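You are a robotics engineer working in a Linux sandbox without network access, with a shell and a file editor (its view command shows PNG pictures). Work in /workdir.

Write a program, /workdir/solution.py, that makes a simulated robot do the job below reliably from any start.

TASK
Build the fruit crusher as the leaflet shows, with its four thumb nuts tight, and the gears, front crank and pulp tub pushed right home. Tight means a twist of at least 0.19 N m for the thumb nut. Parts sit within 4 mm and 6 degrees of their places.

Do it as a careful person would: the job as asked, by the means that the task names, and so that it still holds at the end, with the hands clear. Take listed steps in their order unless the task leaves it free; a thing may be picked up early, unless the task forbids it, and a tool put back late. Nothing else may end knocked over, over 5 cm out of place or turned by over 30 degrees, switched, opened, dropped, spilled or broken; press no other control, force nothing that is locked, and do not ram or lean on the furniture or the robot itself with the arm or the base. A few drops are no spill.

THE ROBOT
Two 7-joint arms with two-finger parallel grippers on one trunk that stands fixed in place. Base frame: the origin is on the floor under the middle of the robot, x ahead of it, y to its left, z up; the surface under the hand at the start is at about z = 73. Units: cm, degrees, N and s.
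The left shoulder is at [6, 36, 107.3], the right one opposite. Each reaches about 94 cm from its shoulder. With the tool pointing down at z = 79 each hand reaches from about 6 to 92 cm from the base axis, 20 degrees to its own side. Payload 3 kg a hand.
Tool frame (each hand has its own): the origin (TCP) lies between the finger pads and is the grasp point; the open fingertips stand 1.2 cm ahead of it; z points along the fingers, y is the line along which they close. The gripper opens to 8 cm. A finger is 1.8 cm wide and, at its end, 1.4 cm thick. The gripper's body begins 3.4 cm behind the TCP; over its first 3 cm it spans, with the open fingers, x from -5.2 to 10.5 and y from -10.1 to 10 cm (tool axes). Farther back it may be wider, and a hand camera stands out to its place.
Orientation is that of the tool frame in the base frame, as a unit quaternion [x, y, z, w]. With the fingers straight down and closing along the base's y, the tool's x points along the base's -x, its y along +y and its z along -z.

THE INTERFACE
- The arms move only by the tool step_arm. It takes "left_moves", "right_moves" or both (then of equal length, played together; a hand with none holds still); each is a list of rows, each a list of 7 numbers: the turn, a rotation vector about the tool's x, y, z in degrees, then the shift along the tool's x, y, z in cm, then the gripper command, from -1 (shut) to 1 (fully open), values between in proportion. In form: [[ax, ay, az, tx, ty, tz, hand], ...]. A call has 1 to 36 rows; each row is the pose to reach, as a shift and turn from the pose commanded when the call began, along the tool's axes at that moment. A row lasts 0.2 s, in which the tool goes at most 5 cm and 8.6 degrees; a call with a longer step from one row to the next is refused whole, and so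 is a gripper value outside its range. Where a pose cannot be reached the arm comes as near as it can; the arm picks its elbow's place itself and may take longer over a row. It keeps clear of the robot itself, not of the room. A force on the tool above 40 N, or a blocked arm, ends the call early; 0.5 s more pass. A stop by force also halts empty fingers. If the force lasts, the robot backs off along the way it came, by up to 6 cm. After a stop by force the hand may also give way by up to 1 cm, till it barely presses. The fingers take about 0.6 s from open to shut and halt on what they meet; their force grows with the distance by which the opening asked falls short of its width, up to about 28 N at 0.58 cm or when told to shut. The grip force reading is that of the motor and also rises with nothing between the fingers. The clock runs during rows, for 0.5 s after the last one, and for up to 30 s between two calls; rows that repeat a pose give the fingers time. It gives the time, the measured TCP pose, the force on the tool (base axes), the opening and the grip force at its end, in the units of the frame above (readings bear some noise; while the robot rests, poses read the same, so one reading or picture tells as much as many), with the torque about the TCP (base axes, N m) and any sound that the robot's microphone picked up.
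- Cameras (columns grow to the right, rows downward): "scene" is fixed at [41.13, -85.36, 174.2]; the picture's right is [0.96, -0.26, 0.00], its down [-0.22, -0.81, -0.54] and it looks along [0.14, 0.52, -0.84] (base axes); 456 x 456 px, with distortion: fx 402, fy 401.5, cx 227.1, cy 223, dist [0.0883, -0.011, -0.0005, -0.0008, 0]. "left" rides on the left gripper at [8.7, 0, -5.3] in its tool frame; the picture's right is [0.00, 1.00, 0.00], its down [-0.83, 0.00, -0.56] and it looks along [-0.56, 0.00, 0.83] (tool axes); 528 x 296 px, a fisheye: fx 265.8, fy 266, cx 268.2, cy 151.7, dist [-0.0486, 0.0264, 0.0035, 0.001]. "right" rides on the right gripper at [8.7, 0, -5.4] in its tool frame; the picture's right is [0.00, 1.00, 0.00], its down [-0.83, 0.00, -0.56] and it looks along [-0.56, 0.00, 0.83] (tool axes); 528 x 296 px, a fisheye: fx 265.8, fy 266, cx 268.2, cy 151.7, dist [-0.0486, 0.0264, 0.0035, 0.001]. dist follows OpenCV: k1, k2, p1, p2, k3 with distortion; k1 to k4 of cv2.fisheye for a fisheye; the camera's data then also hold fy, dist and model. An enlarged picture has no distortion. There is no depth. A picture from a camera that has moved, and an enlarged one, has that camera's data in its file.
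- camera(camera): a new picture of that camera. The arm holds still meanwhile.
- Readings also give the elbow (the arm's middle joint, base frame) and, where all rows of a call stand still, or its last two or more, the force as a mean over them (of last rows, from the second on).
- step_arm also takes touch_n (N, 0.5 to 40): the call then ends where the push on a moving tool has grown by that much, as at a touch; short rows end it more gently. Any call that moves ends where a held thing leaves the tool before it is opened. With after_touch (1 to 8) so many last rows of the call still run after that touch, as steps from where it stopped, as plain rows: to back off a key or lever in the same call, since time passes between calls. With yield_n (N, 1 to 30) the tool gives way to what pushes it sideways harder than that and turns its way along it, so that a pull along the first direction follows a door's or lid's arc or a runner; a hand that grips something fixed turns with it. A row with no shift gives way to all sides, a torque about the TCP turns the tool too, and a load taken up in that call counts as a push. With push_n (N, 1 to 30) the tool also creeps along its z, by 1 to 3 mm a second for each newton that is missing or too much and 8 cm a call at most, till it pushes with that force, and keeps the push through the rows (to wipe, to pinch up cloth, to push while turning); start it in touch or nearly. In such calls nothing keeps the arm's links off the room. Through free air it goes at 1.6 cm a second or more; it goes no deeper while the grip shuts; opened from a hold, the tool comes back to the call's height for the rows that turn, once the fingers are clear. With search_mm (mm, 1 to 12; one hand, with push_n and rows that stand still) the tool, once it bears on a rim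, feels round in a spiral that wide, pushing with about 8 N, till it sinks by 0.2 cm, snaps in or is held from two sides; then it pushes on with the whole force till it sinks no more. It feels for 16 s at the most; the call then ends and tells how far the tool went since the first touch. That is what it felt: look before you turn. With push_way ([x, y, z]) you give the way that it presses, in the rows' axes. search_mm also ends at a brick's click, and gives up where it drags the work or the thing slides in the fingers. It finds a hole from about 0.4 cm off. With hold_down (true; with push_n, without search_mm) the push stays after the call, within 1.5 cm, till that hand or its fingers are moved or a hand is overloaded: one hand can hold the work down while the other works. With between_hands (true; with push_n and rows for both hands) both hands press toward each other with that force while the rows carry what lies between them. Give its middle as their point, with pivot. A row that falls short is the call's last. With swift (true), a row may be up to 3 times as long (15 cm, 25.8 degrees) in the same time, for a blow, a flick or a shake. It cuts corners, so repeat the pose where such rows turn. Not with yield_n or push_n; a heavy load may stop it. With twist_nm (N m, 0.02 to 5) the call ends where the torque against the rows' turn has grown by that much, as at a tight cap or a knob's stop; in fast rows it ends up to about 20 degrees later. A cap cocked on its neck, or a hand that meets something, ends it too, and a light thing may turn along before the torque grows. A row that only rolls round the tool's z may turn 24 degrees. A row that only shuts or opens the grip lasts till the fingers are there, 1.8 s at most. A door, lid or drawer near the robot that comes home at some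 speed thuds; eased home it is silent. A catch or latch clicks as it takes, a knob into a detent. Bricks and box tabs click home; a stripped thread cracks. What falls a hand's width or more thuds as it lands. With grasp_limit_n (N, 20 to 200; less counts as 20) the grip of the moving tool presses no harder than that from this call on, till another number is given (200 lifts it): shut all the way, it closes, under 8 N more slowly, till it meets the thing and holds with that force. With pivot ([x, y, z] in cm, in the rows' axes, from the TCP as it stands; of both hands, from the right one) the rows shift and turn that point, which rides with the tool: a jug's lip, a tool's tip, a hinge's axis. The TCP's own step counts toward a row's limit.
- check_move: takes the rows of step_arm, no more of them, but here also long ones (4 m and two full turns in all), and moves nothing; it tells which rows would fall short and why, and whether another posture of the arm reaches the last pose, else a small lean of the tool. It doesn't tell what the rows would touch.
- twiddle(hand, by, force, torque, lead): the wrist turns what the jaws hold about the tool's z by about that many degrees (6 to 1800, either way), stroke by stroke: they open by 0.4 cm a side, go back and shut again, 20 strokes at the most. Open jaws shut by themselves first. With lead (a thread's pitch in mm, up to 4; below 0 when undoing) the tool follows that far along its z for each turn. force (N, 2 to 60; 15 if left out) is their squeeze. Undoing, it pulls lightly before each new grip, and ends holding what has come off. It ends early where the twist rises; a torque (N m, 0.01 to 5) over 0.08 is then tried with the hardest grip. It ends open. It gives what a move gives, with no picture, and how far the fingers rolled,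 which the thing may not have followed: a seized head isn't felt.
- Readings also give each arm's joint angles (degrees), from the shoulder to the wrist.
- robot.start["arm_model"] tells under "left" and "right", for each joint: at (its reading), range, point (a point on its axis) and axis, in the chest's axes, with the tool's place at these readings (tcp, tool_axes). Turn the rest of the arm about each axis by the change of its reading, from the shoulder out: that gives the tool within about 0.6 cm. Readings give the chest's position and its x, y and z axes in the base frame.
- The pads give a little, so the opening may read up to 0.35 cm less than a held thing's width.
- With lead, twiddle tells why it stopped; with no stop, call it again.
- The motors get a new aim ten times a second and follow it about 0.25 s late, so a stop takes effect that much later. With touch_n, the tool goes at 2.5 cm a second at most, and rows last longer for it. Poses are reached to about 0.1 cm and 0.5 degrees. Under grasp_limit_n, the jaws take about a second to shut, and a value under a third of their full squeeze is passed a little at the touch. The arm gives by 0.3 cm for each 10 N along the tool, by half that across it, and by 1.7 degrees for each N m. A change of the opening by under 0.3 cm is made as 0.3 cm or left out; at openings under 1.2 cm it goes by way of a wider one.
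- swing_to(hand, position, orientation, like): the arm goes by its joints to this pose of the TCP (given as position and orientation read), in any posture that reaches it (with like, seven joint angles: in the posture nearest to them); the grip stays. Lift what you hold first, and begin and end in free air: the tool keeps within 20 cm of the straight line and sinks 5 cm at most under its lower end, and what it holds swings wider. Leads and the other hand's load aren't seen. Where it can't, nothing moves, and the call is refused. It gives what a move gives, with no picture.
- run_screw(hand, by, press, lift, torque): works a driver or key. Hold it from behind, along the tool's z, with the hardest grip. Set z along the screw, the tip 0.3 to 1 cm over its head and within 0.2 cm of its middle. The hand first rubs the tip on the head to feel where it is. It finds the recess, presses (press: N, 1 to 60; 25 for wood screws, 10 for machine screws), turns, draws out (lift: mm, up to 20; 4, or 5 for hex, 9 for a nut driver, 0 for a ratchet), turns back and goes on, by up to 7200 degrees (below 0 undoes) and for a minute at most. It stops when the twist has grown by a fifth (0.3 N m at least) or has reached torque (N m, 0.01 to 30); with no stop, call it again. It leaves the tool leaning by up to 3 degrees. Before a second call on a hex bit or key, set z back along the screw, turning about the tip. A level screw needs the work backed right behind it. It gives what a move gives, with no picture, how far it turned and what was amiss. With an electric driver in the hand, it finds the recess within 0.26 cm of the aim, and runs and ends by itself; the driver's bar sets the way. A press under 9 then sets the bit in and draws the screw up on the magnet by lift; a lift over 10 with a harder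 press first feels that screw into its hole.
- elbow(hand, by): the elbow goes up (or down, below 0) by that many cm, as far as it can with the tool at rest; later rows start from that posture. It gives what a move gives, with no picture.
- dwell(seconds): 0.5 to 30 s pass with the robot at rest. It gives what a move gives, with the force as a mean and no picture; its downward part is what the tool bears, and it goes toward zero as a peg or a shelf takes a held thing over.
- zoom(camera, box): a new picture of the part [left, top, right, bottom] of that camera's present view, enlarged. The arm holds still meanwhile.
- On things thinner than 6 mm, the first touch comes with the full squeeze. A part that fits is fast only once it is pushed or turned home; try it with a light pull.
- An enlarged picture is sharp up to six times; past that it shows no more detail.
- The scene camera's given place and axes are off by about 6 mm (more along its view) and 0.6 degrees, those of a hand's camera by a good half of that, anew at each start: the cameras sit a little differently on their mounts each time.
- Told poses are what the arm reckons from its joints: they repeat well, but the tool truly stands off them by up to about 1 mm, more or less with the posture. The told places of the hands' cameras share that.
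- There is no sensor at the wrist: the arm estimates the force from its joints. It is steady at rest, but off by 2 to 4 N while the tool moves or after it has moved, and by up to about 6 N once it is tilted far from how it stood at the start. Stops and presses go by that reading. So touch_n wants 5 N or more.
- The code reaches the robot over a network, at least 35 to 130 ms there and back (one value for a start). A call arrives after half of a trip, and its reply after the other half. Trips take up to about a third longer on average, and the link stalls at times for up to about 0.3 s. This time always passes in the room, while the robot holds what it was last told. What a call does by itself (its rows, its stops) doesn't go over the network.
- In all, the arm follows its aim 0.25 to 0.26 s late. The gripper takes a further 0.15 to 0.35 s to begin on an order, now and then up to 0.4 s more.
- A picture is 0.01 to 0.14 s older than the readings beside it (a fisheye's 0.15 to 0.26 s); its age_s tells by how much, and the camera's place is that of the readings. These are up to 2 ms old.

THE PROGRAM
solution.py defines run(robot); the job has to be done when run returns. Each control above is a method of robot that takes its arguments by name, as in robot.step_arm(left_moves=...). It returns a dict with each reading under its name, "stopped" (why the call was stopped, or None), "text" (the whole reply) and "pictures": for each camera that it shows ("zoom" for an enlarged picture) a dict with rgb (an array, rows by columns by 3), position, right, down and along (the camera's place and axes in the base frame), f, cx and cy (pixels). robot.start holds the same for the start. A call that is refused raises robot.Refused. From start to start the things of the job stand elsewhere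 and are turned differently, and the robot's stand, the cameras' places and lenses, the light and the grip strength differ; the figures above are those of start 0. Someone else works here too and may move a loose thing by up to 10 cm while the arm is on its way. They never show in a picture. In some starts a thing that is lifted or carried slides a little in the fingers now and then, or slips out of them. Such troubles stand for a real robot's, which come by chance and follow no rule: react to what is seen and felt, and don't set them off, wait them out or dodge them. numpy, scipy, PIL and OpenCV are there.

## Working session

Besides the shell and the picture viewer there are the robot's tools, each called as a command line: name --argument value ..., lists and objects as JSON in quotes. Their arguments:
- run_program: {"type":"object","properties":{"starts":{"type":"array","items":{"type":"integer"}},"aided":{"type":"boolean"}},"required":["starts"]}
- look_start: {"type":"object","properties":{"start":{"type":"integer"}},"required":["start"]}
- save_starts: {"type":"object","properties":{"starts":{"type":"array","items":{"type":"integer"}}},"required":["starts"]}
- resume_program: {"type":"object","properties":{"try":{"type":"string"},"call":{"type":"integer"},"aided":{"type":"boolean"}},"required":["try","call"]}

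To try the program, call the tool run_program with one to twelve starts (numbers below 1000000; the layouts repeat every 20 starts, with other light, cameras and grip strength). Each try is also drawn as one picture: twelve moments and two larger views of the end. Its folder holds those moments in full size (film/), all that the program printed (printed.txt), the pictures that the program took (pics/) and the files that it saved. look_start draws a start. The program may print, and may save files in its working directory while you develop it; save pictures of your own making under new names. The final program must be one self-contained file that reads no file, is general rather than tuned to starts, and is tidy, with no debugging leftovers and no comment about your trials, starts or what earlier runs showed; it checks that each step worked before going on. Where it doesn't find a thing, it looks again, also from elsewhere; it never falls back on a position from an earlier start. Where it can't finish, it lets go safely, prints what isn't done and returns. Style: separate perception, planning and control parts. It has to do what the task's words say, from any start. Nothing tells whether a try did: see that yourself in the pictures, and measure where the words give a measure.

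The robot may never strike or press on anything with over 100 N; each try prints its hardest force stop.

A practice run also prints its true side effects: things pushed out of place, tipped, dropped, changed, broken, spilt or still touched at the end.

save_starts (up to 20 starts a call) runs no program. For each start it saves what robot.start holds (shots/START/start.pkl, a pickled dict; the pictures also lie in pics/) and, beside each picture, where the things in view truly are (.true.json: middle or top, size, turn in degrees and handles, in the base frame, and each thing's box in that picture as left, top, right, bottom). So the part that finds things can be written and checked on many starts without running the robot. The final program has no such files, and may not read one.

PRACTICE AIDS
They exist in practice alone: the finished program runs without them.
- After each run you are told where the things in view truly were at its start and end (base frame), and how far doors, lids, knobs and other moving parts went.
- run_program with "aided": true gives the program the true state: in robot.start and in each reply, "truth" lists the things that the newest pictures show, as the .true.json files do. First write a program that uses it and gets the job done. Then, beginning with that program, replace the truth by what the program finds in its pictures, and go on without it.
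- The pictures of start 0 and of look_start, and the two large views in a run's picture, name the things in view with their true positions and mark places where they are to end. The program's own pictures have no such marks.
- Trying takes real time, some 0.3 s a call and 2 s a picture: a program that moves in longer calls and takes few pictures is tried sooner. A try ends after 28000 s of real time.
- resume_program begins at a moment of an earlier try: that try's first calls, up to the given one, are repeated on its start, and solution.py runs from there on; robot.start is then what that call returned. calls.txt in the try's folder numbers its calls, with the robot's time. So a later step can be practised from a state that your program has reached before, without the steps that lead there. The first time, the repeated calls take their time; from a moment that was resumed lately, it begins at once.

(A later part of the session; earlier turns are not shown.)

```bash
cd /workdir && wc -l src/*.py && cat src/10_geometry.py src/20_models.py
```

```text
   192 src/10_geometry.py
   194 src/20_models.py
   159 src/30_view.py
   237 src/32_fit.py
   150 src/34_scene.py
   201 src/40_kin.py
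   419 src/42_plan.py
   145 src/50_control.py
   381 src/55_handle.py
   328 src/60_job.py
  2406 total
"""Builds the fruit crusher of the leaflet with a two-armed robot.

The file has six parts: geometry, the kit's models, perception, planning, control and the job.
Lengths are in cm, angles in degrees and forces in N. A pose is a 4 x 4 matrix.
"""
import collections
import functools
import itertools

import cv2
import numpy as np
from scipy.spatial import ConvexHull
from scipy.spatial.transform import Rotation

# ======================================================================================
# Geometry
# ======================================================================================

X, Y, Z = np.eye(3)


def shift(x=0.0, y=0.0, z=0.0):
    pose = np.eye(4)
    pose[:3, 3] = x, y, z
    return pose


def turn(axis, angle=1.0):
    pose = np.eye(4)
    pose[:3, :3] = cv2.Rodrigues(np.radians(np.asarray(axis, float) * angle))[0]
    return pose


def inverse(pose):
    out = np.eye(4)
    out[:3, :3] = pose[:3, :3].T
    out[:3, 3] = -pose[:3, :3].T @ pose[:3, 3]
    return out


def apply(pose, points):
    return np.asarray(points, float) @ pose[:3, :3].T + pose[:3, 3]


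def from_axes(origin, axes):
    pose = shift(*origin)
    pose[:3, :3] = Rotation.from_matrix(np.transpose(axes)).as_matrix()
    return pose


def nudged(pose, twist):
    """The pose after a twist (a shift and a rotation vector) in base axes at its own origin."""
    out = turn(twist[3:]) @ pose
    out[:3, 3] = pose[:3, 3] + twist[:3]
    return out


def from_twist(twist):
    return shift(*twist[:3]) @ turn(twist[3:])


def to_twist(pose):
    return np.r_[pose[:3, 3], Rotation.from_matrix(pose[:3, :3]).as_rotvec(degrees=True)]


def twist_between(start, goal):
    spin = Rotation.from_matrix(goal[:3, :3] @ start[:3, :3].T)
    return np.r_[goal[:3, 3] - start[:3, 3], spin.as_rotvec(degrees=True)]


def blend(start, goal, fraction):
    return nudged(start, fraction * twist_between(start, goal))


def gap(first, second):
    """The distance and the angle between two poses."""
    twist = twist_between(first, second)
    return np.linalg.norm(twist[:3]), np.linalg.norm(twist[3:])


def heading(direction):
    return np.degrees(np.arctan2(direction[1], direction[0]))


def wrap(angle, period=360.0):
    return (angle + period / 2) % period - period / 2


def unit(vectors):
    return vectors / np.maximum(np.linalg.norm(vectors, axis=-1, keepdims=True), 1e-9)


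def box(xs, ys, zs):
    """The corners of a box; each side is a pair of limits or a half width."""
    spans = [(-s, s) if np.isscalar(s) else s for s in (xs, ys, zs)]
    return np.array(list(itertools.product(*spans)), float)


def ring(radius, z, sides=32, phase=0.0):
    angles = np.radians(phase) + np.arange(sides) * 2 * np.pi / sides
    return np.c_[radius * np.cos(angles), radius * np.sin(angles), np.full(sides, float(z))]


def lathe(*profile, sides=32):
    """The corners of a convex body of revolution about z, from (radius, z) pairs."""
    return np.vstack([ring(radius, z, sides) for radius, z in profile])


def square(half, z):
    return ring(half * np.sqrt(2), z, 4, 45)


def outside_by(hull, points):
    """How far each point lies outside a flat convex hull, negative inside."""
    return (points[..., :2] @ hull.equations[:, :2].T + hull.equations[:, 2]).max(axis=-1)


class Shape:
    """A rigid thing made of convex solids.

    `marks` are closed loops on its faces, such as the rims of holes, each with its face's normal.
    """

    def __init__(self, solids, marks=(), step=0.25):
        self.solids = [np.asarray(solid, float) for solid in solids]
        self.corners = np.vstack(self.solids)
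        self.middle = (self.corners.min(axis=0) + self.corners.max(axis=0)) / 2
        self.radius = np.linalg.norm(self.corners - self.middle, axis=1).max()
        hulls = [ConvexHull(solid) for solid in self.solids]
        faces = [np.unique(hull.equations.round(6) + 0.0, axis=0) for hull in hulls]
        self.planes = np.vstack(faces)
        self.first_plane = np.cumsum([0] + [len(f) for f in faces[:-1]])
        edges = [edge for hull in hulls for edge in self._hull_edges(hull)]
        self.lines = np.array([edge[:2] for edge in edges])
        samples = self._sample(edges, step)
        samples = samples[self._on_crease(samples)]
        loops = [(a, b, normal, normal) for loop, normal in marks
                 for a, b in zip(loop, np.roll(loop, -1, axis=0))]
        sharp = np.einsum("ij,ij->i", samples[:, 2], samples[:, 3]) < 0.92
        if loops:
            samples = np.vstack([samples, self._sample(loops, step)])
        self.sharp = np.r_[sharp, np.ones(len(samples) - len(sharp), bool)]
        self.points, self.tangents = samples[:, 0], samples[:, 1]
        self.normals = samples[:, 2:]

    @staticmethod
    def _hull_edges(hull):
        for face, neighbours in enumerate(hull.neighbors):
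            for corner, other in enumerate(neighbours):
                normals = hull.equations[[face, other], :3]
                if other > face and normals[0] @ normals[1] < 0.9999:
                    yield (*hull.points[np.delete(hull.simplices[face], corner)], *normals)

    @staticmethod
    def _sample(edges, step):
        """Rows of (point, tangent as long as the piece of edge it stands for, two normals)."""
        rows = []
        for start, end, first, second in edges:
            count = max(1, int(round(np.linalg.norm(end - start) / step)))
            piece = (end - start) / count
            rows += [(start + piece * (k + 0.5), piece, first, second) for k in range(count)]
        return np.array(rows)

    def _on_crease(self, samples):
        """False for edges that lie buried, or flush with a neighbouring solid."""
        points, first, second = samples[:, 0], samples[:, 2], samples[:, 3]
        across, out = unit(first - second) * 0.02, unit(first + second) * 0.02
        filled = sum((self.distance(points + d) < 0).astype(int) for d in (across, -across, out))
        return filled % 2 == 0

    def distance(self, points):
        """A lower bound of each point's distance from the shape, negative inside."""
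        heights = points @ self.planes[:, :3].T + self.planes[:, 3]
        return np.maximum.reduceat(heights, self.first_plane, axis=1).min(axis=1)

    def hides(self, eye, points, swell=-0.01):
        """Whether the shape, grown by `swell`, stands between the eye and each point."""
        if not len(points):
            return np.zeros(0, bool)
        heights = points @ self.planes[:, :3].T + self.planes[:, 3] - swell
        rates = (eye - points) @ self.planes[:, :3].T
        rates[np.abs(rates) < 1e-9] = 1e-9
        crossing = -heights / rates
        enter = np.maximum.reduceat(np.where(rates < 0, crossing, 0), self.first_plane, axis=1)
        leave = np.minimum.reduceat(np.where(rates > 0, crossing, 1), self.first_plane, axis=1)
        return (np.maximum(enter, 0) < np.minimum(leave, 1)).any(axis=1)

    def outline(self, eye):
        """The indices of the edge samples that show from the eye."""
        facing = np.einsum("ijk,ik->ij", self.normals, eye - self.points) > 0
        shown = np.flatnonzero((self.sharp & facing.any(axis=1)) | (facing[:, 0] != facing[:, 1]))
        return shown[~self.hides(eye, self.points[shown])]


# ======================================================================================
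# The kit and the hand
# ======================================================================================
# The frame's own axes: x from its open front to its back, y to the left, z up from the table.
# Shafts lie along y, with their square ends toward -y.

SIGNS = (1, -1)
TABLE_Z = 73.0
ALONG_Y = turn(X, -90)
BOARD_TOP, NOTCH_FLOOR, WALL_TOP, SEAT_TOP, STUD_TOP, RIM_TOP = 1.6, 9.9, 12.5, 14.5, 14.9, 15.2
WALL_Y, SHAFT_X, SHAFT_Z, STUD_X = 5.6, 2.6, 11.55, 8.5
BODY_Y, SHOULDER_Y, SHAFT_END_Y = 4.25, -7.0, -10.4


def chamfered(xs, ys, zs, cut):
    """A box with its top edges cut off."""
    corners = box(xs, ys, (zs[0], zs[1] - cut))
    low, high = corners.min(axis=0) + cut, corners.max(axis=0) - cut
    return np.vstack([corners, box((low[0], high[0]), (low[1], high[1]), zs[1:])])


def frame_shape():
    solids = [box(10.98, 9.96, (0, BOARD_TOP)), box((6.65, 7.45), 4.7, (BOARD_TOP, 2.87))]
    for side in SIGNS:
        wall = (side * 4.7, side * 6.5)
        solids.append(box(9.8, wall, (BOARD_TOP, NOTCH_FLOOR)))
        solids += [chamfered(span, wall, (NOTCH_FLOOR, WALL_TOP), 0.15)
                   for span in ((-9.8, -3.9), 1.3, (3.9, 9.8))]
        solids.append(box((side * 5.5, side * 6.7), 4.6, (7.55, SEAT_TOP)))
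        solids.append(chamfered((side * 6.25, side * 6.7), 4.6, (SEAT_TOP, RIM_TOP), 0.1))
        for end in SIGNS:
            solids.append(chamfered((end * 5.5, end * 6.25), (side * 4.3, side * 4.6),
                                    (SEAT_TOP, RIM_TOP), 0.1))
            solids.append(lathe((0.385, WALL_TOP), (0.385, STUD_TOP - 0.09), (0.295, STUD_TOP),
                                sides=16) + [end * STUD_X, side * WALL_Y, 0])
    return Shape(solids)


def block_shape():
    solids = [box(0.7, 0.95, (0, 1.0))]
    for side in SIGNS:
        solids.append(np.vstack([box((side * 0.7, side * 1.25), 1.25, (0, 2.4)),
                                 box((side * 0.9, side * 1.25), 1.25, (2.6,))]))
        solids += [box((side * 1.25, side * 1.65), (end * 0.951, end * 1.25), (0, 2.6))
                   for end in SIGNS]
    return Shape([solid - [0, 0, 1.3] for solid in solids], step=0.12)


def roller_shape():
    wave = ((2.478, 0.03), (2.465, 0.086), (2.436, 0.149), (2.36, 0.248), (2.07, 0.53))
    ridge = np.vstack([box((x,), half, BODY_Y) for x, half in wave])
    solids = [lathe((2.18, -BODY_Y), (2.18, BODY_Y), sides=36)]
    solids += [apply(turn(Z, 30 * k), ridge) for k in range(12)]
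    return Shape([apply(ALONG_Y, solid) for solid in solids] + shaft_solids(7.0), step=0.25)


def shaft_solids(far_end):
    end = np.vstack([square(0.455, SHOULDER_Y), square(0.455, SHAFT_END_Y + 0.12),
                     square(0.335, SHAFT_END_Y)])
    return [apply(ALONG_Y, lathe((0.65, SHOULDER_Y), (0.65, far_end), sides=24)), apply(ALONG_Y, end)]


def bar_shape():
    holes = [(ring(0.5, face * 0.49, 20) + [end * STUD_X, 0, 0], face * Z)
             for end in SIGNS for face in SIGNS]
    return Shape([box(9.7, 0.84, 0.49)], holes, step=0.2)


def nut_shape():
    return Shape([lathe((0.785, -1.6), (0.785, 0.2)), lathe((1.32, 0.2), (1.32, 1.6))],
                 [(ring(0.45, face * 1.6, 20), face * Z) for face in SIGNS], step=0.15)


def gear_shape():
    tooth = np.vstack([box((1.97, 2.52), 0.285, 0.55), box((2.95,), 0.115, 0.55),
                       box((1.97, 2.95), 0.02, 0.695)])
    solids = [lathe((2.07, -0.695), (2.07, 0.695), sides=36)]
    solids += [apply(turn(Z, 30 * k), tooth) for k in range(12)]
    return Shape([apply(ALONG_Y, solid) for solid in solids], step=0.17)


def bore_shape():
    """The two mouths of a gear's square hole."""
    mouths = [(apply(ALONG_Y, square(0.595, face * 0.695)), face * Y) for face in SIGNS]
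    return Shape([box(0.03, 0.03, 0.03)], mouths, step=0.06)


def crank_shape():
    """The origin is the socket's mouth; the arm lies along x."""
    handle = lathe((0.79, -2.9), (1.07, -3.38), (1.07, -7.42), (0.79, -7.9), sides=24)
    return Shape([apply(ALONG_Y, lathe((1.095, -2.9), (1.095, 0))),
                  box((0, 7.78), (-2.9, -2.35), 0.65), apply(ALONG_Y, handle) + [7, 0, 0]],
                 [(apply(ALONG_Y, square(0.595, 0)), Y)], step=0.15)


def hopper_shape():
    levels = [(6.15, 4.2, 0), (6.15, 4.2, 1.2), (7.5, 7, 6.2), (7.5, 7, 7.8)]
    solids = []
    for tier, side in itertools.product(zip(levels, levels[1:]), SIGNS):
        solids.append(np.vstack([box((side * (x - 0.3), side * x), y, (z,)) for x, y, z in tier]))
        solids.append(np.vstack([box(x - 0.3, (side * (y - 0.3), side * y), (z,))
                                 for x, y, z in tier]))
    return Shape(solids)


def tub_shape():
    solids = [box(6.4, 4.3, (0, 0.3)), box((-10, -6.4), 1.2, (2.75, 4.4))]
    for side in SIGNS:
        solids += [box(6.4, (side * 4, side * 4.3), (0.3, 5)),
                   box((side * 6.1, side * 6.4), 4, (0.3, 5))]
    return Shape(solids)


def roller_rack_shape():
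    solids = [box(7.38, 7.4, (0, 0.78))]
    for side in SIGNS:
        rail = (side * 4.92, side * 6.12)
        solids.append(box(6.9, rail, (0.78, 3)))
        solids += [box(span, rail, (3, 3.95)) for span in ((-6.9, -4.95), 3.48, (4.95, 6.9))]
    return Shape(solids, step=0.4)


def gear_rack_shape():
    solids = [box(3.95, 4.92, (0, 1.18))]
    for middle, side in itertools.product((2.7, -2.7), SIGNS):
        solids += [box(3.18, (middle + side * 0.86, middle + side * 1.22), (1.18, 2.6)),
                   box((side * 2.83, side * 3.18), (middle - 0.86, middle + 0.86), (1.18, 2.6))]
    return Shape(solids, step=0.3)


def leaflet_shape():
    """The origin is the middle of the lower edge; the marks are the frames round the drawings."""
    slope = turn(Y, -60.6)
    panels = [(0.85, 27.3, 20.2, -20.2), (9.75, 18.6, 20.2, -20.2), (9.75, 27.3, 0, -10.1),
              (0.85, 27.3, 20.2, 10.1)]
    marks = [(apply(slope, box(panel[:2], panel[2:], (0,))[[0, 1, 3, 2]]), slope[:3, 2])
             for panel in panels]
    return Shape([np.vstack([box((15.7,), 21.1, (0,)), apply(slope, box((0, 30.5), 21.1, (0,)))])],
                 marks, step=0.8)


def pad_shape():
    """The black pad of the finger on the tool's +y side."""
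    depth = (0.005, 0.95)
    return Shape([np.vstack([box(0.878, depth, (-0.53, 0.98)), box(0.75, depth, (1.08,)),
                             box(0.51, depth, (1.21,))])], step=0.08)


def finger_shape():
    """The finger on the tool's +y side, with its pad's face at y = 0."""
    return Shape([np.vstack([box(0.88, (0, 1.5), (-0.6, 0.9)), box(0.58, (0, 1.5), (1.2,))]),
                  np.vstack([box(0.9, (0.75, 1.7), (-0.6,)), box(1.05, (1.8, 2.65), (-2.2,))]),
                  box(1.05, (1.1, 2.65), (-3.4, -2.2))], step=0.3)


def palm_shape():
    front = [box(x, y, (-3.4,)) for x, y in ((1.7, 10.1), (2.1, 5))]
    back = [box(x, y, (-8, -10.3)) for x, y in ((1.6, 10.45), (2.3, 8.8), (3.2, 4))]
    return Shape([np.vstack(front + back)], step=0.8)


def wrist_shape():
    """The wrist, and the camera and plug that stand out from it, in the tool's frame."""
    return Shape([box((6.9, 10.8), 1.5, (-4.6, -8.7)), box((3, 8), 1, (-7, -11)),
                  box((-5.2, -2.5), 2.2, (-4.1, -8.4)), box(4, 8.8, (-11.5, -15)),
                  lathe((4.2, -10.3), (4.8, -11.3), (5.5, -19), (5.5, -29), sides=12)], step=0.8)


SHAPES = {"frame": frame_shape(), "block": block_shape(), "roller": roller_shape(),
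          "bar": bar_shape(), "nut": nut_shape(), "gear": gear_shape(), "crank": crank_shape(),
          "hopper": hopper_shape(), "tub": tub_shape(), "roller rack": roller_rack_shape(),
          "gear rack": gear_rack_shape(), "leaflet": leaflet_shape()}
SHAFT, BORE, PAD = Shape(shaft_solids(-BODY_Y), step=0.07), bore_shape(), pad_shape()
FINGER, PALM, WRIST = finger_shape(), palm_shape(), wrist_shape()
RACK_LOADS = {
    "roller rack": [("roller", shift(side * 4.22, 0, 3.65) @ turn(Y, side * 7.5))
                    for side in SIGNS],
    "gear rack": [("gear", shift(0, side * 2.7, 4.07) @ turn(Y, -15)) for side in SIGNS]}
COUNTS = {"leaflet": 1, "roller rack": 1, "gear rack": 1, "hopper": 1, "tub": 1, "bar": 2,
          "crank": 1, "block": 4, "nut": 4, "roller": 2, "gear": 2}
# The attitudes in which a thing may come to lie after a fall.
RESTS = dict.fromkeys(COUNTS, [np.eye(4)]) | {
    "block": [np.eye(4), turn(X, 90), turn(Y, 90), turn(X, 180)],
    "nut": [np.eye(4), turn(X, 76), turn(X, 180)], "roller": [turn(Y, roll) for roll in (0, 30, 60)],
    "gear": [turn(Y, 15), turn(X, 90)], "crank": [np.eye(4), turn(Y, 180)]}
POINTING_DOWN = turn(Y, 180)


def hand_bodies(tool, opening):
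    """The hand as (shape, pose) pairs."""
    return [(FINGER, tool @ shift(y=opening / 2)),
            (FINGER, tool @ turn(Z, 180) @ shift(y=opening / 2)), (PALM, tool), (WRIST, tool)]
```

```bash
cd /workdir && cat src/42_plan.py
```

```text
def tilted(yaw, lean=0):
    """The tool's attitude from above.

    At yaw 0 the jaws close along y and the camera is toward -x; `lean` raises the camera.
    """
    return turn(Z, yaw) @ turn(Y, lean) @ POINTING_DOWN


def hold(point, yaw, lean=0):
    """The tool's pose with the middle of its pads at a point."""
    return shift(*point) @ tilted(yaw, lean) @ shift(z=-PAD_MIDDLE)


def leeway(arm, obstacles, poses):
    """For each tool pose, the joints' room in degrees.

    It counts for less where the arm comes near a thing or the other arm, and where
    it has failed to get before.
    """
    poses, kinematics = np.array(poses), arm.kinematics
    joints, room = kinematics.solve(poses)
    space = np.minimum(obstacles.forearm_room(kinematics.forearm(joints)), kinematics.shoulder_room(joints))
    room = np.minimum(room, 6 * space)
    for missed in arm.missed:
        room -= 25 * (np.abs(poses - missed) < [0.3, 0.3, 0.3, 3]).all(axis=(1, 2))
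    return room


def viewpoints(arm, obstacles, target, distance, yaw, lean):
    """Clear, reachable tool poses that aim the camera at a point, nearest to the wish first."""
    lens = apply(arm.mount, [0, 0, distance])
    changes = sorted(itertools.product(range(-90, 91, 30), range(-40, 41, 10)),
                     key=lambda change: abs(change[0]) + 2 * abs(change[1]))
    poses = [shift(*target) @ tilted(yaw + swing, lean + tip) @ shift(*-lens)
             for swing, tip in changes if -35 <= lean + tip <= 45]
    for pose, room in zip(poses, leeway(arm, obstacles, poses)):
        if room > 8 and obstacles.clearance(hand_bodies(pose, 8)) >= 3:
            yield pose


def face_views(arm, obstacles, gear):
    """Tool poses from which a gear's face shows aslant, the plainest and handiest first."""
    def flaw(tool):
        sight = (tool @ arm.mount)[:3, 2]
        awkward = abs(wrap(heading(sight) - arm.kinematics.bearing(gear.middle)))
        return abs(abs(sight @ gear.pose[:3, 1]) - 0.62) + awkward / 1200

    axis = heading(gear.pose[:3, 1])
    sides = [viewpoints(arm, obstacles, gear.middle, 22, yaw, -5) for yaw in (axis, axis + 180)]
    return sorted((tool for side in sides for tool in itertools.islice(side, 6)), key=flaw)


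Grip = collections.namedtuple("Grip", "pose width cost", defaults=[0])
Move = collections.namedtuple("Move", "cost thing arm grip symmetry goal")
Stroke = collections.namedtuple("Stroke", "cost thing arm opening path")

PAD_MIDDLE, HOVER, SPARE_OPENING, HANG = 0.33, 7.5, 1.2, 60
STATIONS = {"right": [(-12, -4), (-14, -22), (-8, -38), (14, -38), (24, -24), (16, -4)],
            "left": [(16, 20), (14, 46), (-8, 46), (-10, 26), (-14, 8)]}
AS_IT_LIES = [np.eye(4)]
HALF_TURNS = [np.eye(4), turn(Z, 180)]
QUARTER_ROLLS = [turn(Y, angle) for angle in range(0, 360, 90)]
SYMMETRIES = {
    "block": HALF_TURNS, "hopper": HALF_TURNS, "crank": AS_IT_LIES, "tub": AS_IT_LIES,
    "roller": [roll @ turn(Y, play) for roll in QUARTER_ROLLS for play in (0, 7.5, -7.5, 17, -17)],
    "bar": [half @ turn(X, angle) for half in HALF_TURNS for angle in (0, 180)],
    "gear": [half @ roll for half in HALF_TURNS for roll in QUARTER_ROLLS],
    "nut": [turn(Z, angle) for angle in range(0, 360, 30)]}
# Grips with which a part can go to its seat.
FITTING_GRIPS = {
    "block": [Grip(hold((0, 0, 0.57), yaw, lean), 2.5, abs(lean) / 30)
              for yaw in (0, 180) for lean in (0, 15, -15, 30)],
    "roller": [Grip(hold((0, -8.35, 0), 90, lean), 0.9, (lean + 18) / 9) for lean in (-18, -9, 0)],
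    "bar": [Grip(hold((x, 0, 0.66 + abs(lean) / 130), yaw, lean), 1.68, abs(x) / 3 + abs(lean) / 30)
            for x in (0, 2.6, -2.6) for yaw in (0, 180) for lean in (0, 15, -15)],
    "nut": [Grip(hold((0, 0, 1.35), yaw, lean), 2.64, abs(lean) / 2)
            for yaw in range(0, 360, 30) for lean in (0, 6, -6)],
    "gear": [Grip(turn(Y, roll) @ hold((0, 0, 1.75), yaw), 1.39)
             for roll in (0, 15, -15, 30) for yaw in (0, 180)],
    "crank": [Grip(turn(Y, flip) @ hold((0, -1.25, 0.1), yaw), 2.19, yaw > 90)
              for flip in (0, 180) for yaw in (90, 270)],
    "hopper": [Grip(hold((x, y, 7.2), yaw + 90 * (y == 0), lean), 0.3, abs(lean) / 30)
               for x, y in ((0, 6.85), (0, -6.85), (7.35, 0), (-7.35, 0))
               for yaw in (0, 180) for lean in (0, 20)],
    "tub": [Grip(hold((-8.7, 0, 3.6), yaw, lean), 2.4, abs(lean) / 30)
            for yaw in (0, 180) for lean in (0, 15, -15)]}
# Where else a part can be pinched to shift it: a point, the way the jaws close, and the width.
PINCHES = {
    "block": [((0, 0, 0), Y, 2.5), ((0, 0.9, 0), X, 3.3), ((0, -0.9, 0), X, 3.3),
              ((0, 0, 0), (1.65, 1.25, 0), 4.14), ((0, 0, 0), (1.65, -1.25, 0), 4.14),
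              ((1, 0, 0), Z, 2.6), ((-1, 0, 0), Z, 2.6)],
    "roller": [((0, 0, 0), apply(turn(Y, roll), X), 4.96) for roll in range(0, 180, 30)],
    "bar": [((x, 0, 0), Y, 1.68) for x in (0, 3, -3, 5, -5)],
    "nut": [((0, 0, 0), Z, 3.2)]
    + [((0, 0, 0.9), apply(turn(Z, yaw), X), 2.64) for yaw in range(0, 180, 30)],
    "gear": [((0, 0, 0), Y, 1.39)]
    + [((0, 0, 0), apply(turn(Y, roll), X), 5.9) for roll in range(0, 180, 30)],
    "crank": [((0, -1.25, 0), X, 2.19), ((0, -1.45, 0), Y, 2.9), ((7, -5.12, 0), Y, 5.55)]
    + [((7, y, 0), X, 2.14) for y in (-3.8, -4.6, -6)]
    + [((x, -2.62, 0), Y, 0.55) for x in (2.3, 3.5, 4.7)],
    "hopper": [((0, side * 6.85, 7.2), Y, 0.3) for side in SIGNS]
    + [((side * 7.35, 0, 7.2), X, 0.3) for side in SIGNS],
    "tub": [((-8.7, 0, 3.6), Y, 2.4), ((6.25, 0, 4.2), X, 0.3)]
    + [((-0.8, side * 4.15, 4.2), Y, 0.3) for side in SIGNS]}
# Grips near the ends of a bar, by which it can be drawn but not lifted.
END_GRIPS = {end: [Grip(hold((end * x, 0, 0.66 + lean / 130), yaw, sign * end * lean), 1.68)
                   for lean in (0, 15, 22, 30, 42) for x in (7, 8.5, 9.2)
                   for yaw, sign in ((0, 1), (180, -1))] for end in SIGNS}
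# How far from upright a part can be let go so that it still falls upright.
TIPPING = {"block": 31, "nut": 10, "gear": 8}


def slant(kind, pose):
    """How far a block, a nut or a gear is tipped from standing upright."""
    height = np.hypot(pose[2, 0], pose[2, 2]) if kind == "gear" else pose[2, 2]
    return np.degrees(np.arccos(np.clip(height, -1, 1)))


def carrying_grips(thing, level, leans=(0, 7, -7, 15, -15, 22, -22, 30, 42)):
    """Grips from above on a part, however it lies."""
    grips = []
    top = bounds(thing.shape, thing.pose)[1][2]
    for point, closing, width in PINCHES[thing.kind]:
        point, closing = apply(thing.pose, point), unit(thing.pose[:3, :3] @ closing)
        point[2] = max(point[2], top - max(1.3, width / 2))
        lever = np.linalg.norm((point - thing.middle)[:2])
        for side, lean in itertools.product(SIGNS, leans):
            tool = hold(point, heading(closing) + 90 * side, lean)
            tool[2, 3] += max(0, level + 0.2 - bounds(FINGER, tool)[0][2])
            if abs(closing[2]) < 0.27:
                grips.append(Grip(inverse(thing.pose) @ tool, width, lever / 4 + width / 3))
    return grips


def way_out(kind, grip, pose):
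    """The poses through which a part is lifted.

    A roller held by its square is too heavy to stay level, so it is swung up to hang.
    """
    if kind != "roller" or grip.width > 1:
        return [shift(z=height) @ pose for height in (2.5, 5)]
    hinge = shift(*apply(pose, [0, 6.1, 0]) - 0.65 * Z) @ turn(Z, heading(pose[:3, 1]) - 90)
    swing = [shift(z=tilt / HANG) @ hinge @ turn(X, -tilt) @ inverse(hinge) @ pose
             for tilt in np.linspace(0, HANG, 7)[1:]]
    return swing + [shift(z=4) @ swing[-1]]


def lowering(pose):
    """The poses through which a part is set down on the table."""
    return [shift(z=height) @ pose for height in (12, 8, 3, 0)]


def pushes(point, way, run_up, attitudes, rearing=0):
    """For each attitude, tool poses that come down and then drive the fingertips to a point.

    The hand gets its lean on the way, by `rearing` degrees a cm.
    """
    def touching(spot, attitude):
        corners = PAD.corners * [1, 0, 1]
        return shift(*spot) @ attitude @ shift(*-corners[np.argmax(apply(attitude, corners) @ (way - Z))])

    starts = [touching(point - run_up * way, attitude @ turn(Y, rearing * run_up)) for attitude in attitudes]
    return [[shift(z=5) @ start, start, touching(point, attitude)] for start, attitude in zip(starts, attitudes)]


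def cheapest(plans):
    return min(filter(None, plans), key=lambda plan: plan.cost, default=None)


class Planner:
    """Chooses which arm works on which part, and how."""

    def __init__(self, scene, arms):
        self.scene, self.arms = scene, arms

    def _obstacles(self, thing):
        return Obstacles(self.scene.level, self.scene.bodies(thing))

    @staticmethod
    def _strain(arm, obstacles, paths):
        """For each list of tool poses, a cost for nearness to the arm's limits; inf if beyond."""
        room = leeway(arm, obstacles, [pose for path in paths for pose in path])
        room = np.minimum.reduceat(room, np.cumsum([0] + [len(path) for path in paths[:-1]]))
        return np.where(room > 2, 1.5 * (1 - np.minimum(room, 24) / 24) ** 2, np.inf)

    @staticmethod
    def _tightness(obstacles, path, opening, least):
        """A cost for how near the hand comes to things.

        It is inf if a finger is nearer than `least`, or the rest nearer than twice that.
        """
        room = 1.0
        for shape, pose in (body for tool in path for body in hand_bodies(tool, opening)):
            berth = 0 if shape is FINGER else least
            room = obstacles.clearance([(shape, pose)], room + berth, table=False) - berth
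            height = bounds(shape, pose)[0][2] - obstacles.level
            if room <= least or height < (0 if shape is FINGER else 0.5):
                return np.inf
        return 2 * (1 - room)

    def move(self, thing, pose, symmetries, grips, goals):
        """The cheapest way of taking a part from a pose to one of the goals, or None.

        A goal is a list of the part's poses on its way in; it is let go at the last one.
        """
        picks, puts = {}, {}
        for (g, grip), (s, symmetry) in itertools.product(enumerate(grips), enumerate(symmetries)):
            tool = pose @ symmetry @ grip.pose
            if tool[2, 2] < -0.45:
                lift = way_out(thing.kind, grip, pose @ symmetry)
                picks[g, s] = [tool, tool @ shift(z=-3), tool @ shift(z=-HOVER),
                               lift[-1] @ grip.pose, shift(z=5) @ lift[-1] @ grip.pose]
        for g, (k, goal) in itertools.product({g for g, _ in picks}, enumerate(goals)):
            if (goal[-1] @ grips[g].pose)[2, 2] < -0.45:
                puts[g, k] = [step @ grips[g].pose for step in goal[::-1]]
                puts[g, k].append(puts[g, k][0] @ shift(z=-4))
        if not puts:
            return None
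        obstacles = self._obstacles(thing)

        @functools.cache
        def tightness(g, index, picking):
            if picking:
                return self._tightness(obstacles, picks[g, index], grips[g].width + SPARE_OPENING, 0.15)
            return self._tightness(obstacles, puts[g, index], grips[g].width + 0.3, 0)

        options = []
        for arm in self.arms:
            pick_strain = dict(zip(picks, self._strain(arm, obstacles, list(picks.values()))))
            put_strain = dict(zip(puts, self._strain(arm, obstacles, list(puts.values()))))
            for (g, s), k in itertools.product(picks, range(len(goals))):
                if np.isfinite(strain := pick_strain[g, s] + put_strain.get((g, k), np.inf)):
                    first, last = picks[g, s][0], puts[g, k][0]
                    distance, angle = gap(first, last)
                    leaning = 2 + first[2, 2] + last[2, 2]
                    cost = grips[g].cost + strain + distance / 100 + angle / 400 + 6 * leaning
                    options.append((cost, g, s, k, arm))
        best = Move(np.inf, *[None] * 5)
        for cost, g, s, k, arm in sorted(options, key=lambda option: option[0]):
            for index, picking in ((s, True), (k, False)):
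                if cost < best.cost:
                    cost += tightness(g, index, picking)
            if cost < best.cost:
                best = Move(cost, thing, arm, grips[g], symmetries[s], goals[k])
        return best if best.thing else None

    def stroke(self, thing, paths, opening):
        """The best of several paths of the empty hand, given in the frame's axes, or None."""
        placed = [[self.scene.frame @ blend(start, end, part) for start, end in zip(path, path[1:])
                   for part in (0, 0.33, 0.67, 1)] for path in paths]
        obstacles = self._obstacles(thing)
        costs = [self._tightness(obstacles, path, opening, 0.05) + 0.5 * rank / len(paths)
                 for rank, path in enumerate(placed)]
        return cheapest(Stroke(cost, thing, arm, opening, path) for arm in self.arms
                        for path, cost in zip(paths, costs + self._strain(arm, obstacles, placed))
                        if np.isfinite(cost))

    def resting_places(self, thing, attitude):
        """For free spots on the table, the roomiest and handiest first: the ways to set it there."""
        scene, shape = self.scene, thing.shape
        spots = apply(scene.frame, [(x, y, 0) for x in range(-24, 31, 2) for y in range(-50, 61, 2)])
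        spots = spots[outside_by(scene.ground, spots) < -2]
        room = np.full(len(spots), 13.0)
        for other, pose in scene.bodies(thing):
            for corners in (apply(pose, solid) for solid in other.solids):
                below_hand = corners[:, 2].max() < scene.level + 4.2
                room = np.minimum(room, outside_by(ConvexHull(corners[:, :2]), spots) + 7 * below_hand)
        near_edge = np.maximum(outside_by(scene.ground, spots) + 7, 0)
        costs = np.linalg.norm(spots - thing.middle, axis=1) / 15 + near_edge - room
        for arm in self.arms:
            reach = np.linalg.norm((spots - arm.kinematics.shoulder)[:, :2], axis=1)
            costs += np.maximum(np.abs(reach - 53) - 18, 0) / 3
        centred = shift(*-apply(attitude, shape.middle)[:2], -bounds(shape, attitude)[0][2]) @ attitude
        obstacles = self._obstacles(thing)
        for spot in distinct(spots[np.argsort(costs)], 3, 40):
            poses = [shift(*spot[:2], scene.level) @ turn(Z, yaw) @ centred for yaw in range(0, 360, 30)]
            yield [pose for pose in poses
                   if outside_by(scene.ground, apply(pose, shape.corners)).max() < 1.5
                   and obstacles.clearance([(shape, pose)], 2, table=False) >= 2]

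    def put_away(self, thing, arm, grip, origin):
        """The poses through which an arm can set down the part that it took from `origin`."""
        obstacles = self._obstacles(thing)
        for poses in itertools.chain([[origin]], self.resting_places(thing, origin)):
            for pose in poses:
                goal = [*way_out(thing.kind, grip, pose)[::-1], pose]
                path = [step @ grip.pose for step in goal]
                if np.isfinite(self._strain(arm, obstacles, [path])[0]) and np.isfinite(
                        self._tightness(obstacles, [shift(z=0.5) @ tool for tool in path],
                                        grip.width + 0.8, 0.2)):
                    return goal
        return [shift(z=5) @ origin, origin]

    def reaches(self, kind, *places):
        """Whether one arm can hold a part, in the usual grip, at all these places on the frame."""
        path = [self.scene.frame @ place @ FITTING_GRIPS[kind][0].pose for place in places]
        return any(arm.kinematics.solve(path)[1].min() > 2 for arm in self.arms)

    def to_seat(self, thing, pose, way_in):
        return self.move(thing, pose, SYMMETRIES[thing.kind], FITTING_GRIPS[thing.kind], [way_in])

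    def can_lift(self, thing, pose, grips):
        return self.move(thing, pose, AS_IT_LIES, grips, [[pose]]) is not None

    def relay(self, thing, way_in):
        """A move that sets a part down where it can be taken to its seat from, or None."""
        grips = carrying_grips(thing, self.scene.level)
        if not self.can_lift(thing, thing.pose, grips):
            return None
        found = []
        attitude = thing.pose if thing.kind in ("roller", "gear", "crank") else np.eye(4)
        for poses in self.resting_places(thing, attitude):
            for pose in poses:
                onward = self.to_seat(thing, pose, way_in)
                first = onward and self.move(thing, thing.pose, AS_IT_LIES, grips, [lowering(pose)])
                if first:
                    found.append(first._replace(cost=first.cost + onward.cost))
            if len(found) >= 8:
                break
        return cheapest(found)

    def turn_over(self, thing):
        """A move that tips a fallen part upright or, if it is upside down, onto its side. Or None."""
        kind, table = thing.kind, Obstacles(self.scene.level, [])

        def clears_table(grip, pose):
            lowered = shift(z=table.level - bounds(thing.shape, pose)[0][2]) @ pose
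            return np.isfinite(self._tightness(table, [lowered @ grip.pose], grip.width, 0))

        grips = [grip for grip in carrying_grips(thing, table.level, range(-36, 63, 3))
                 if clears_table(grip, thing.pose)]
        aim = 90 if slant(kind, thing.pose) > 135 else 0
        tippings = [(miss + 4 * grip.cost, grip, attitude) for grip in grips
                    for angle in (90, 83, 76, 68, 60, -60, -68, -76, -83, -90)
                    for attitude in [turn((thing.pose @ grip.pose)[:3, 1], angle) @ thing.pose]
                    if (miss := abs(slant(kind, attitude) - aim)) < (31 if aim else TIPPING[kind])
                    and clears_table(grip, attitude)]
        for _, grip, attitude in sorted(tippings, key=lambda tipping: tipping[0]):
            if self.can_lift(thing, thing.pose, [grip]):
                spots = itertools.islice(self.resting_places(thing, attitude), 12)
                goals = [lowering(pose) for poses in spots for pose in poses]
                if move := self.move(thing, thing.pose, AS_IT_LIES, [grip], goals):
                    return move
        return self.bring_out(thing)

    def bring_out(self, thing):
        """A move that takes a part, as it lies, to where there is more room. Or None."""
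        grips = carrying_grips(thing, self.scene.level)
        for poses in itertools.islice(self.resting_places(thing, thing.pose), 12):
            goals = [lowering(pose) for pose in poses
                     if min(np.divide(gap(pose, thing.pose), (4, 45))) > 1]
            if move := self.move(thing, thing.pose, AS_IT_LIES, grips, goals):
                return move
        return None

    def _frees(self, bar, way, distance, grips):
        """Whether a bar can slide so far along one of its own axes, and be gripped there."""
        poses = [bar.pose @ shift(*way * slid) for slid in (distance / 2, distance - 0.5, distance + 0.5)]
        bodies = [(bar.shape, pose) for pose in poses]
        return (self._obstacles(bar).clearance(bodies, 1, table=False) > 0.15
                and outside_by(self.scene.ground, apply(poses[-1], bar.shape.corners)).max() < 1.5
                and all(self.can_lift(bar, pose, grips) for pose in poses[1:]))

    def push_aside(self, bar, grips):
        """A stroke that pushes a bar sideways to where one of the grips reaches it, or None."""
        place = inverse(self.scene.frame) @ bar.pose
        for distance, side in itertools.product(range(2, 9), SIGNS):
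            if self._frees(bar, side * Y, distance, grips):
                way = side * place[:3, 1]
                attitudes = [tilted(heading(way) + yaw, sign * lean) for lean in (0, 5, 9, 14, 20)
                             for yaw, sign in ((0, 1), (180, -1))]
                points = apply(place, [(x, side * (distance - 0.87), 0) for x in (0, 3, -3)]) - 0.2 * Z
                paths = [path for point in points for path in pushes(point, way, distance + 0.4, attitudes)]
                if stroke := self.stroke(bar, paths, 8):
                    return stroke
        return None

    def draw_out(self, bar, grips):
        """A stroke that draws a bar by its end to where one of the grips reaches it, or None."""
        place = inverse(self.scene.frame) @ shift(*bar.middle[:2], self.scene.level + 0.49)
        place = place @ turn(Z, heading(bar.pose[:3, 0]))
        for distance, end in itertools.product(range(3, 22, 2), SIGNS):
            if self._frees(bar, end * X, distance, grips):
                paths = [[place @ grip.pose @ shift(z=-HOVER), place @ grip.pose,
                          place @ shift(end * distance, 0, 0.1) @ grip.pose] for grip in END_GRIPS[end]]
                if stroke := self.stroke(bar, paths, 1.68 + SPARE_OPENING):
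                    return stroke
        return None

    def slide_out(self, bar):
        """A stroke toward freeing a bar that lies too near something to be lifted, or None."""
        grips = carrying_grips(bar, self.scene.level)
        return (self.push_aside(bar, grips) or self.draw_out(bar, grips)
                or self.push_aside(bar, END_GRIPS[1] + END_GRIPS[-1]))

    def straddle(self, thing):
        """A stroke that brings the jaws round a small part from wherever there is room, or None."""
        middle = apply(inverse(self.scene.frame), thing.middle) + 0.2 * Z
        tools = [hold(middle, yaw, lean) for lean in (0, 15, -15, 30) for yaw in range(0, 360, 15)]
        return self.stroke(thing, [[tool @ shift(z=-HOVER), tool] for tool in tools], 2 * thing.shape.radius + 0.3)

    def next_action(self, kind, way_in):
        """What to do first to bring a loose part to its seat, or None.

        A part that lies on the frame goes first, and so do parts far from the right arm.
        """
        things = sorted(self.scene.loose(kind), key=lambda thing: -thing.middle[1])
        things = [thing for thing in things if thing.middle[2] > self.scene.level + 9] or things
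        fallen = [thing for thing in things if kind in TIPPING and slant(kind, thing.pose) > 45]
        standing = [thing for thing in things if thing not in fallen]
        direct = [move._replace(cost=move.cost - thing.middle[1] / 8) for thing in standing
                  if (move := self.to_seat(thing, thing.pose, way_in))]
        detours = itertools.chain((self.relay(thing, way_in) for thing in standing),
                                  (self.slide_out(thing) for thing in things if kind == "bar"),
                                  map(self.turn_over, fallen),
                                  (self.straddle(thing) for thing in things if kind in TIPPING))
        return cheapest(direct) or next(filter(None, detours), None)
```

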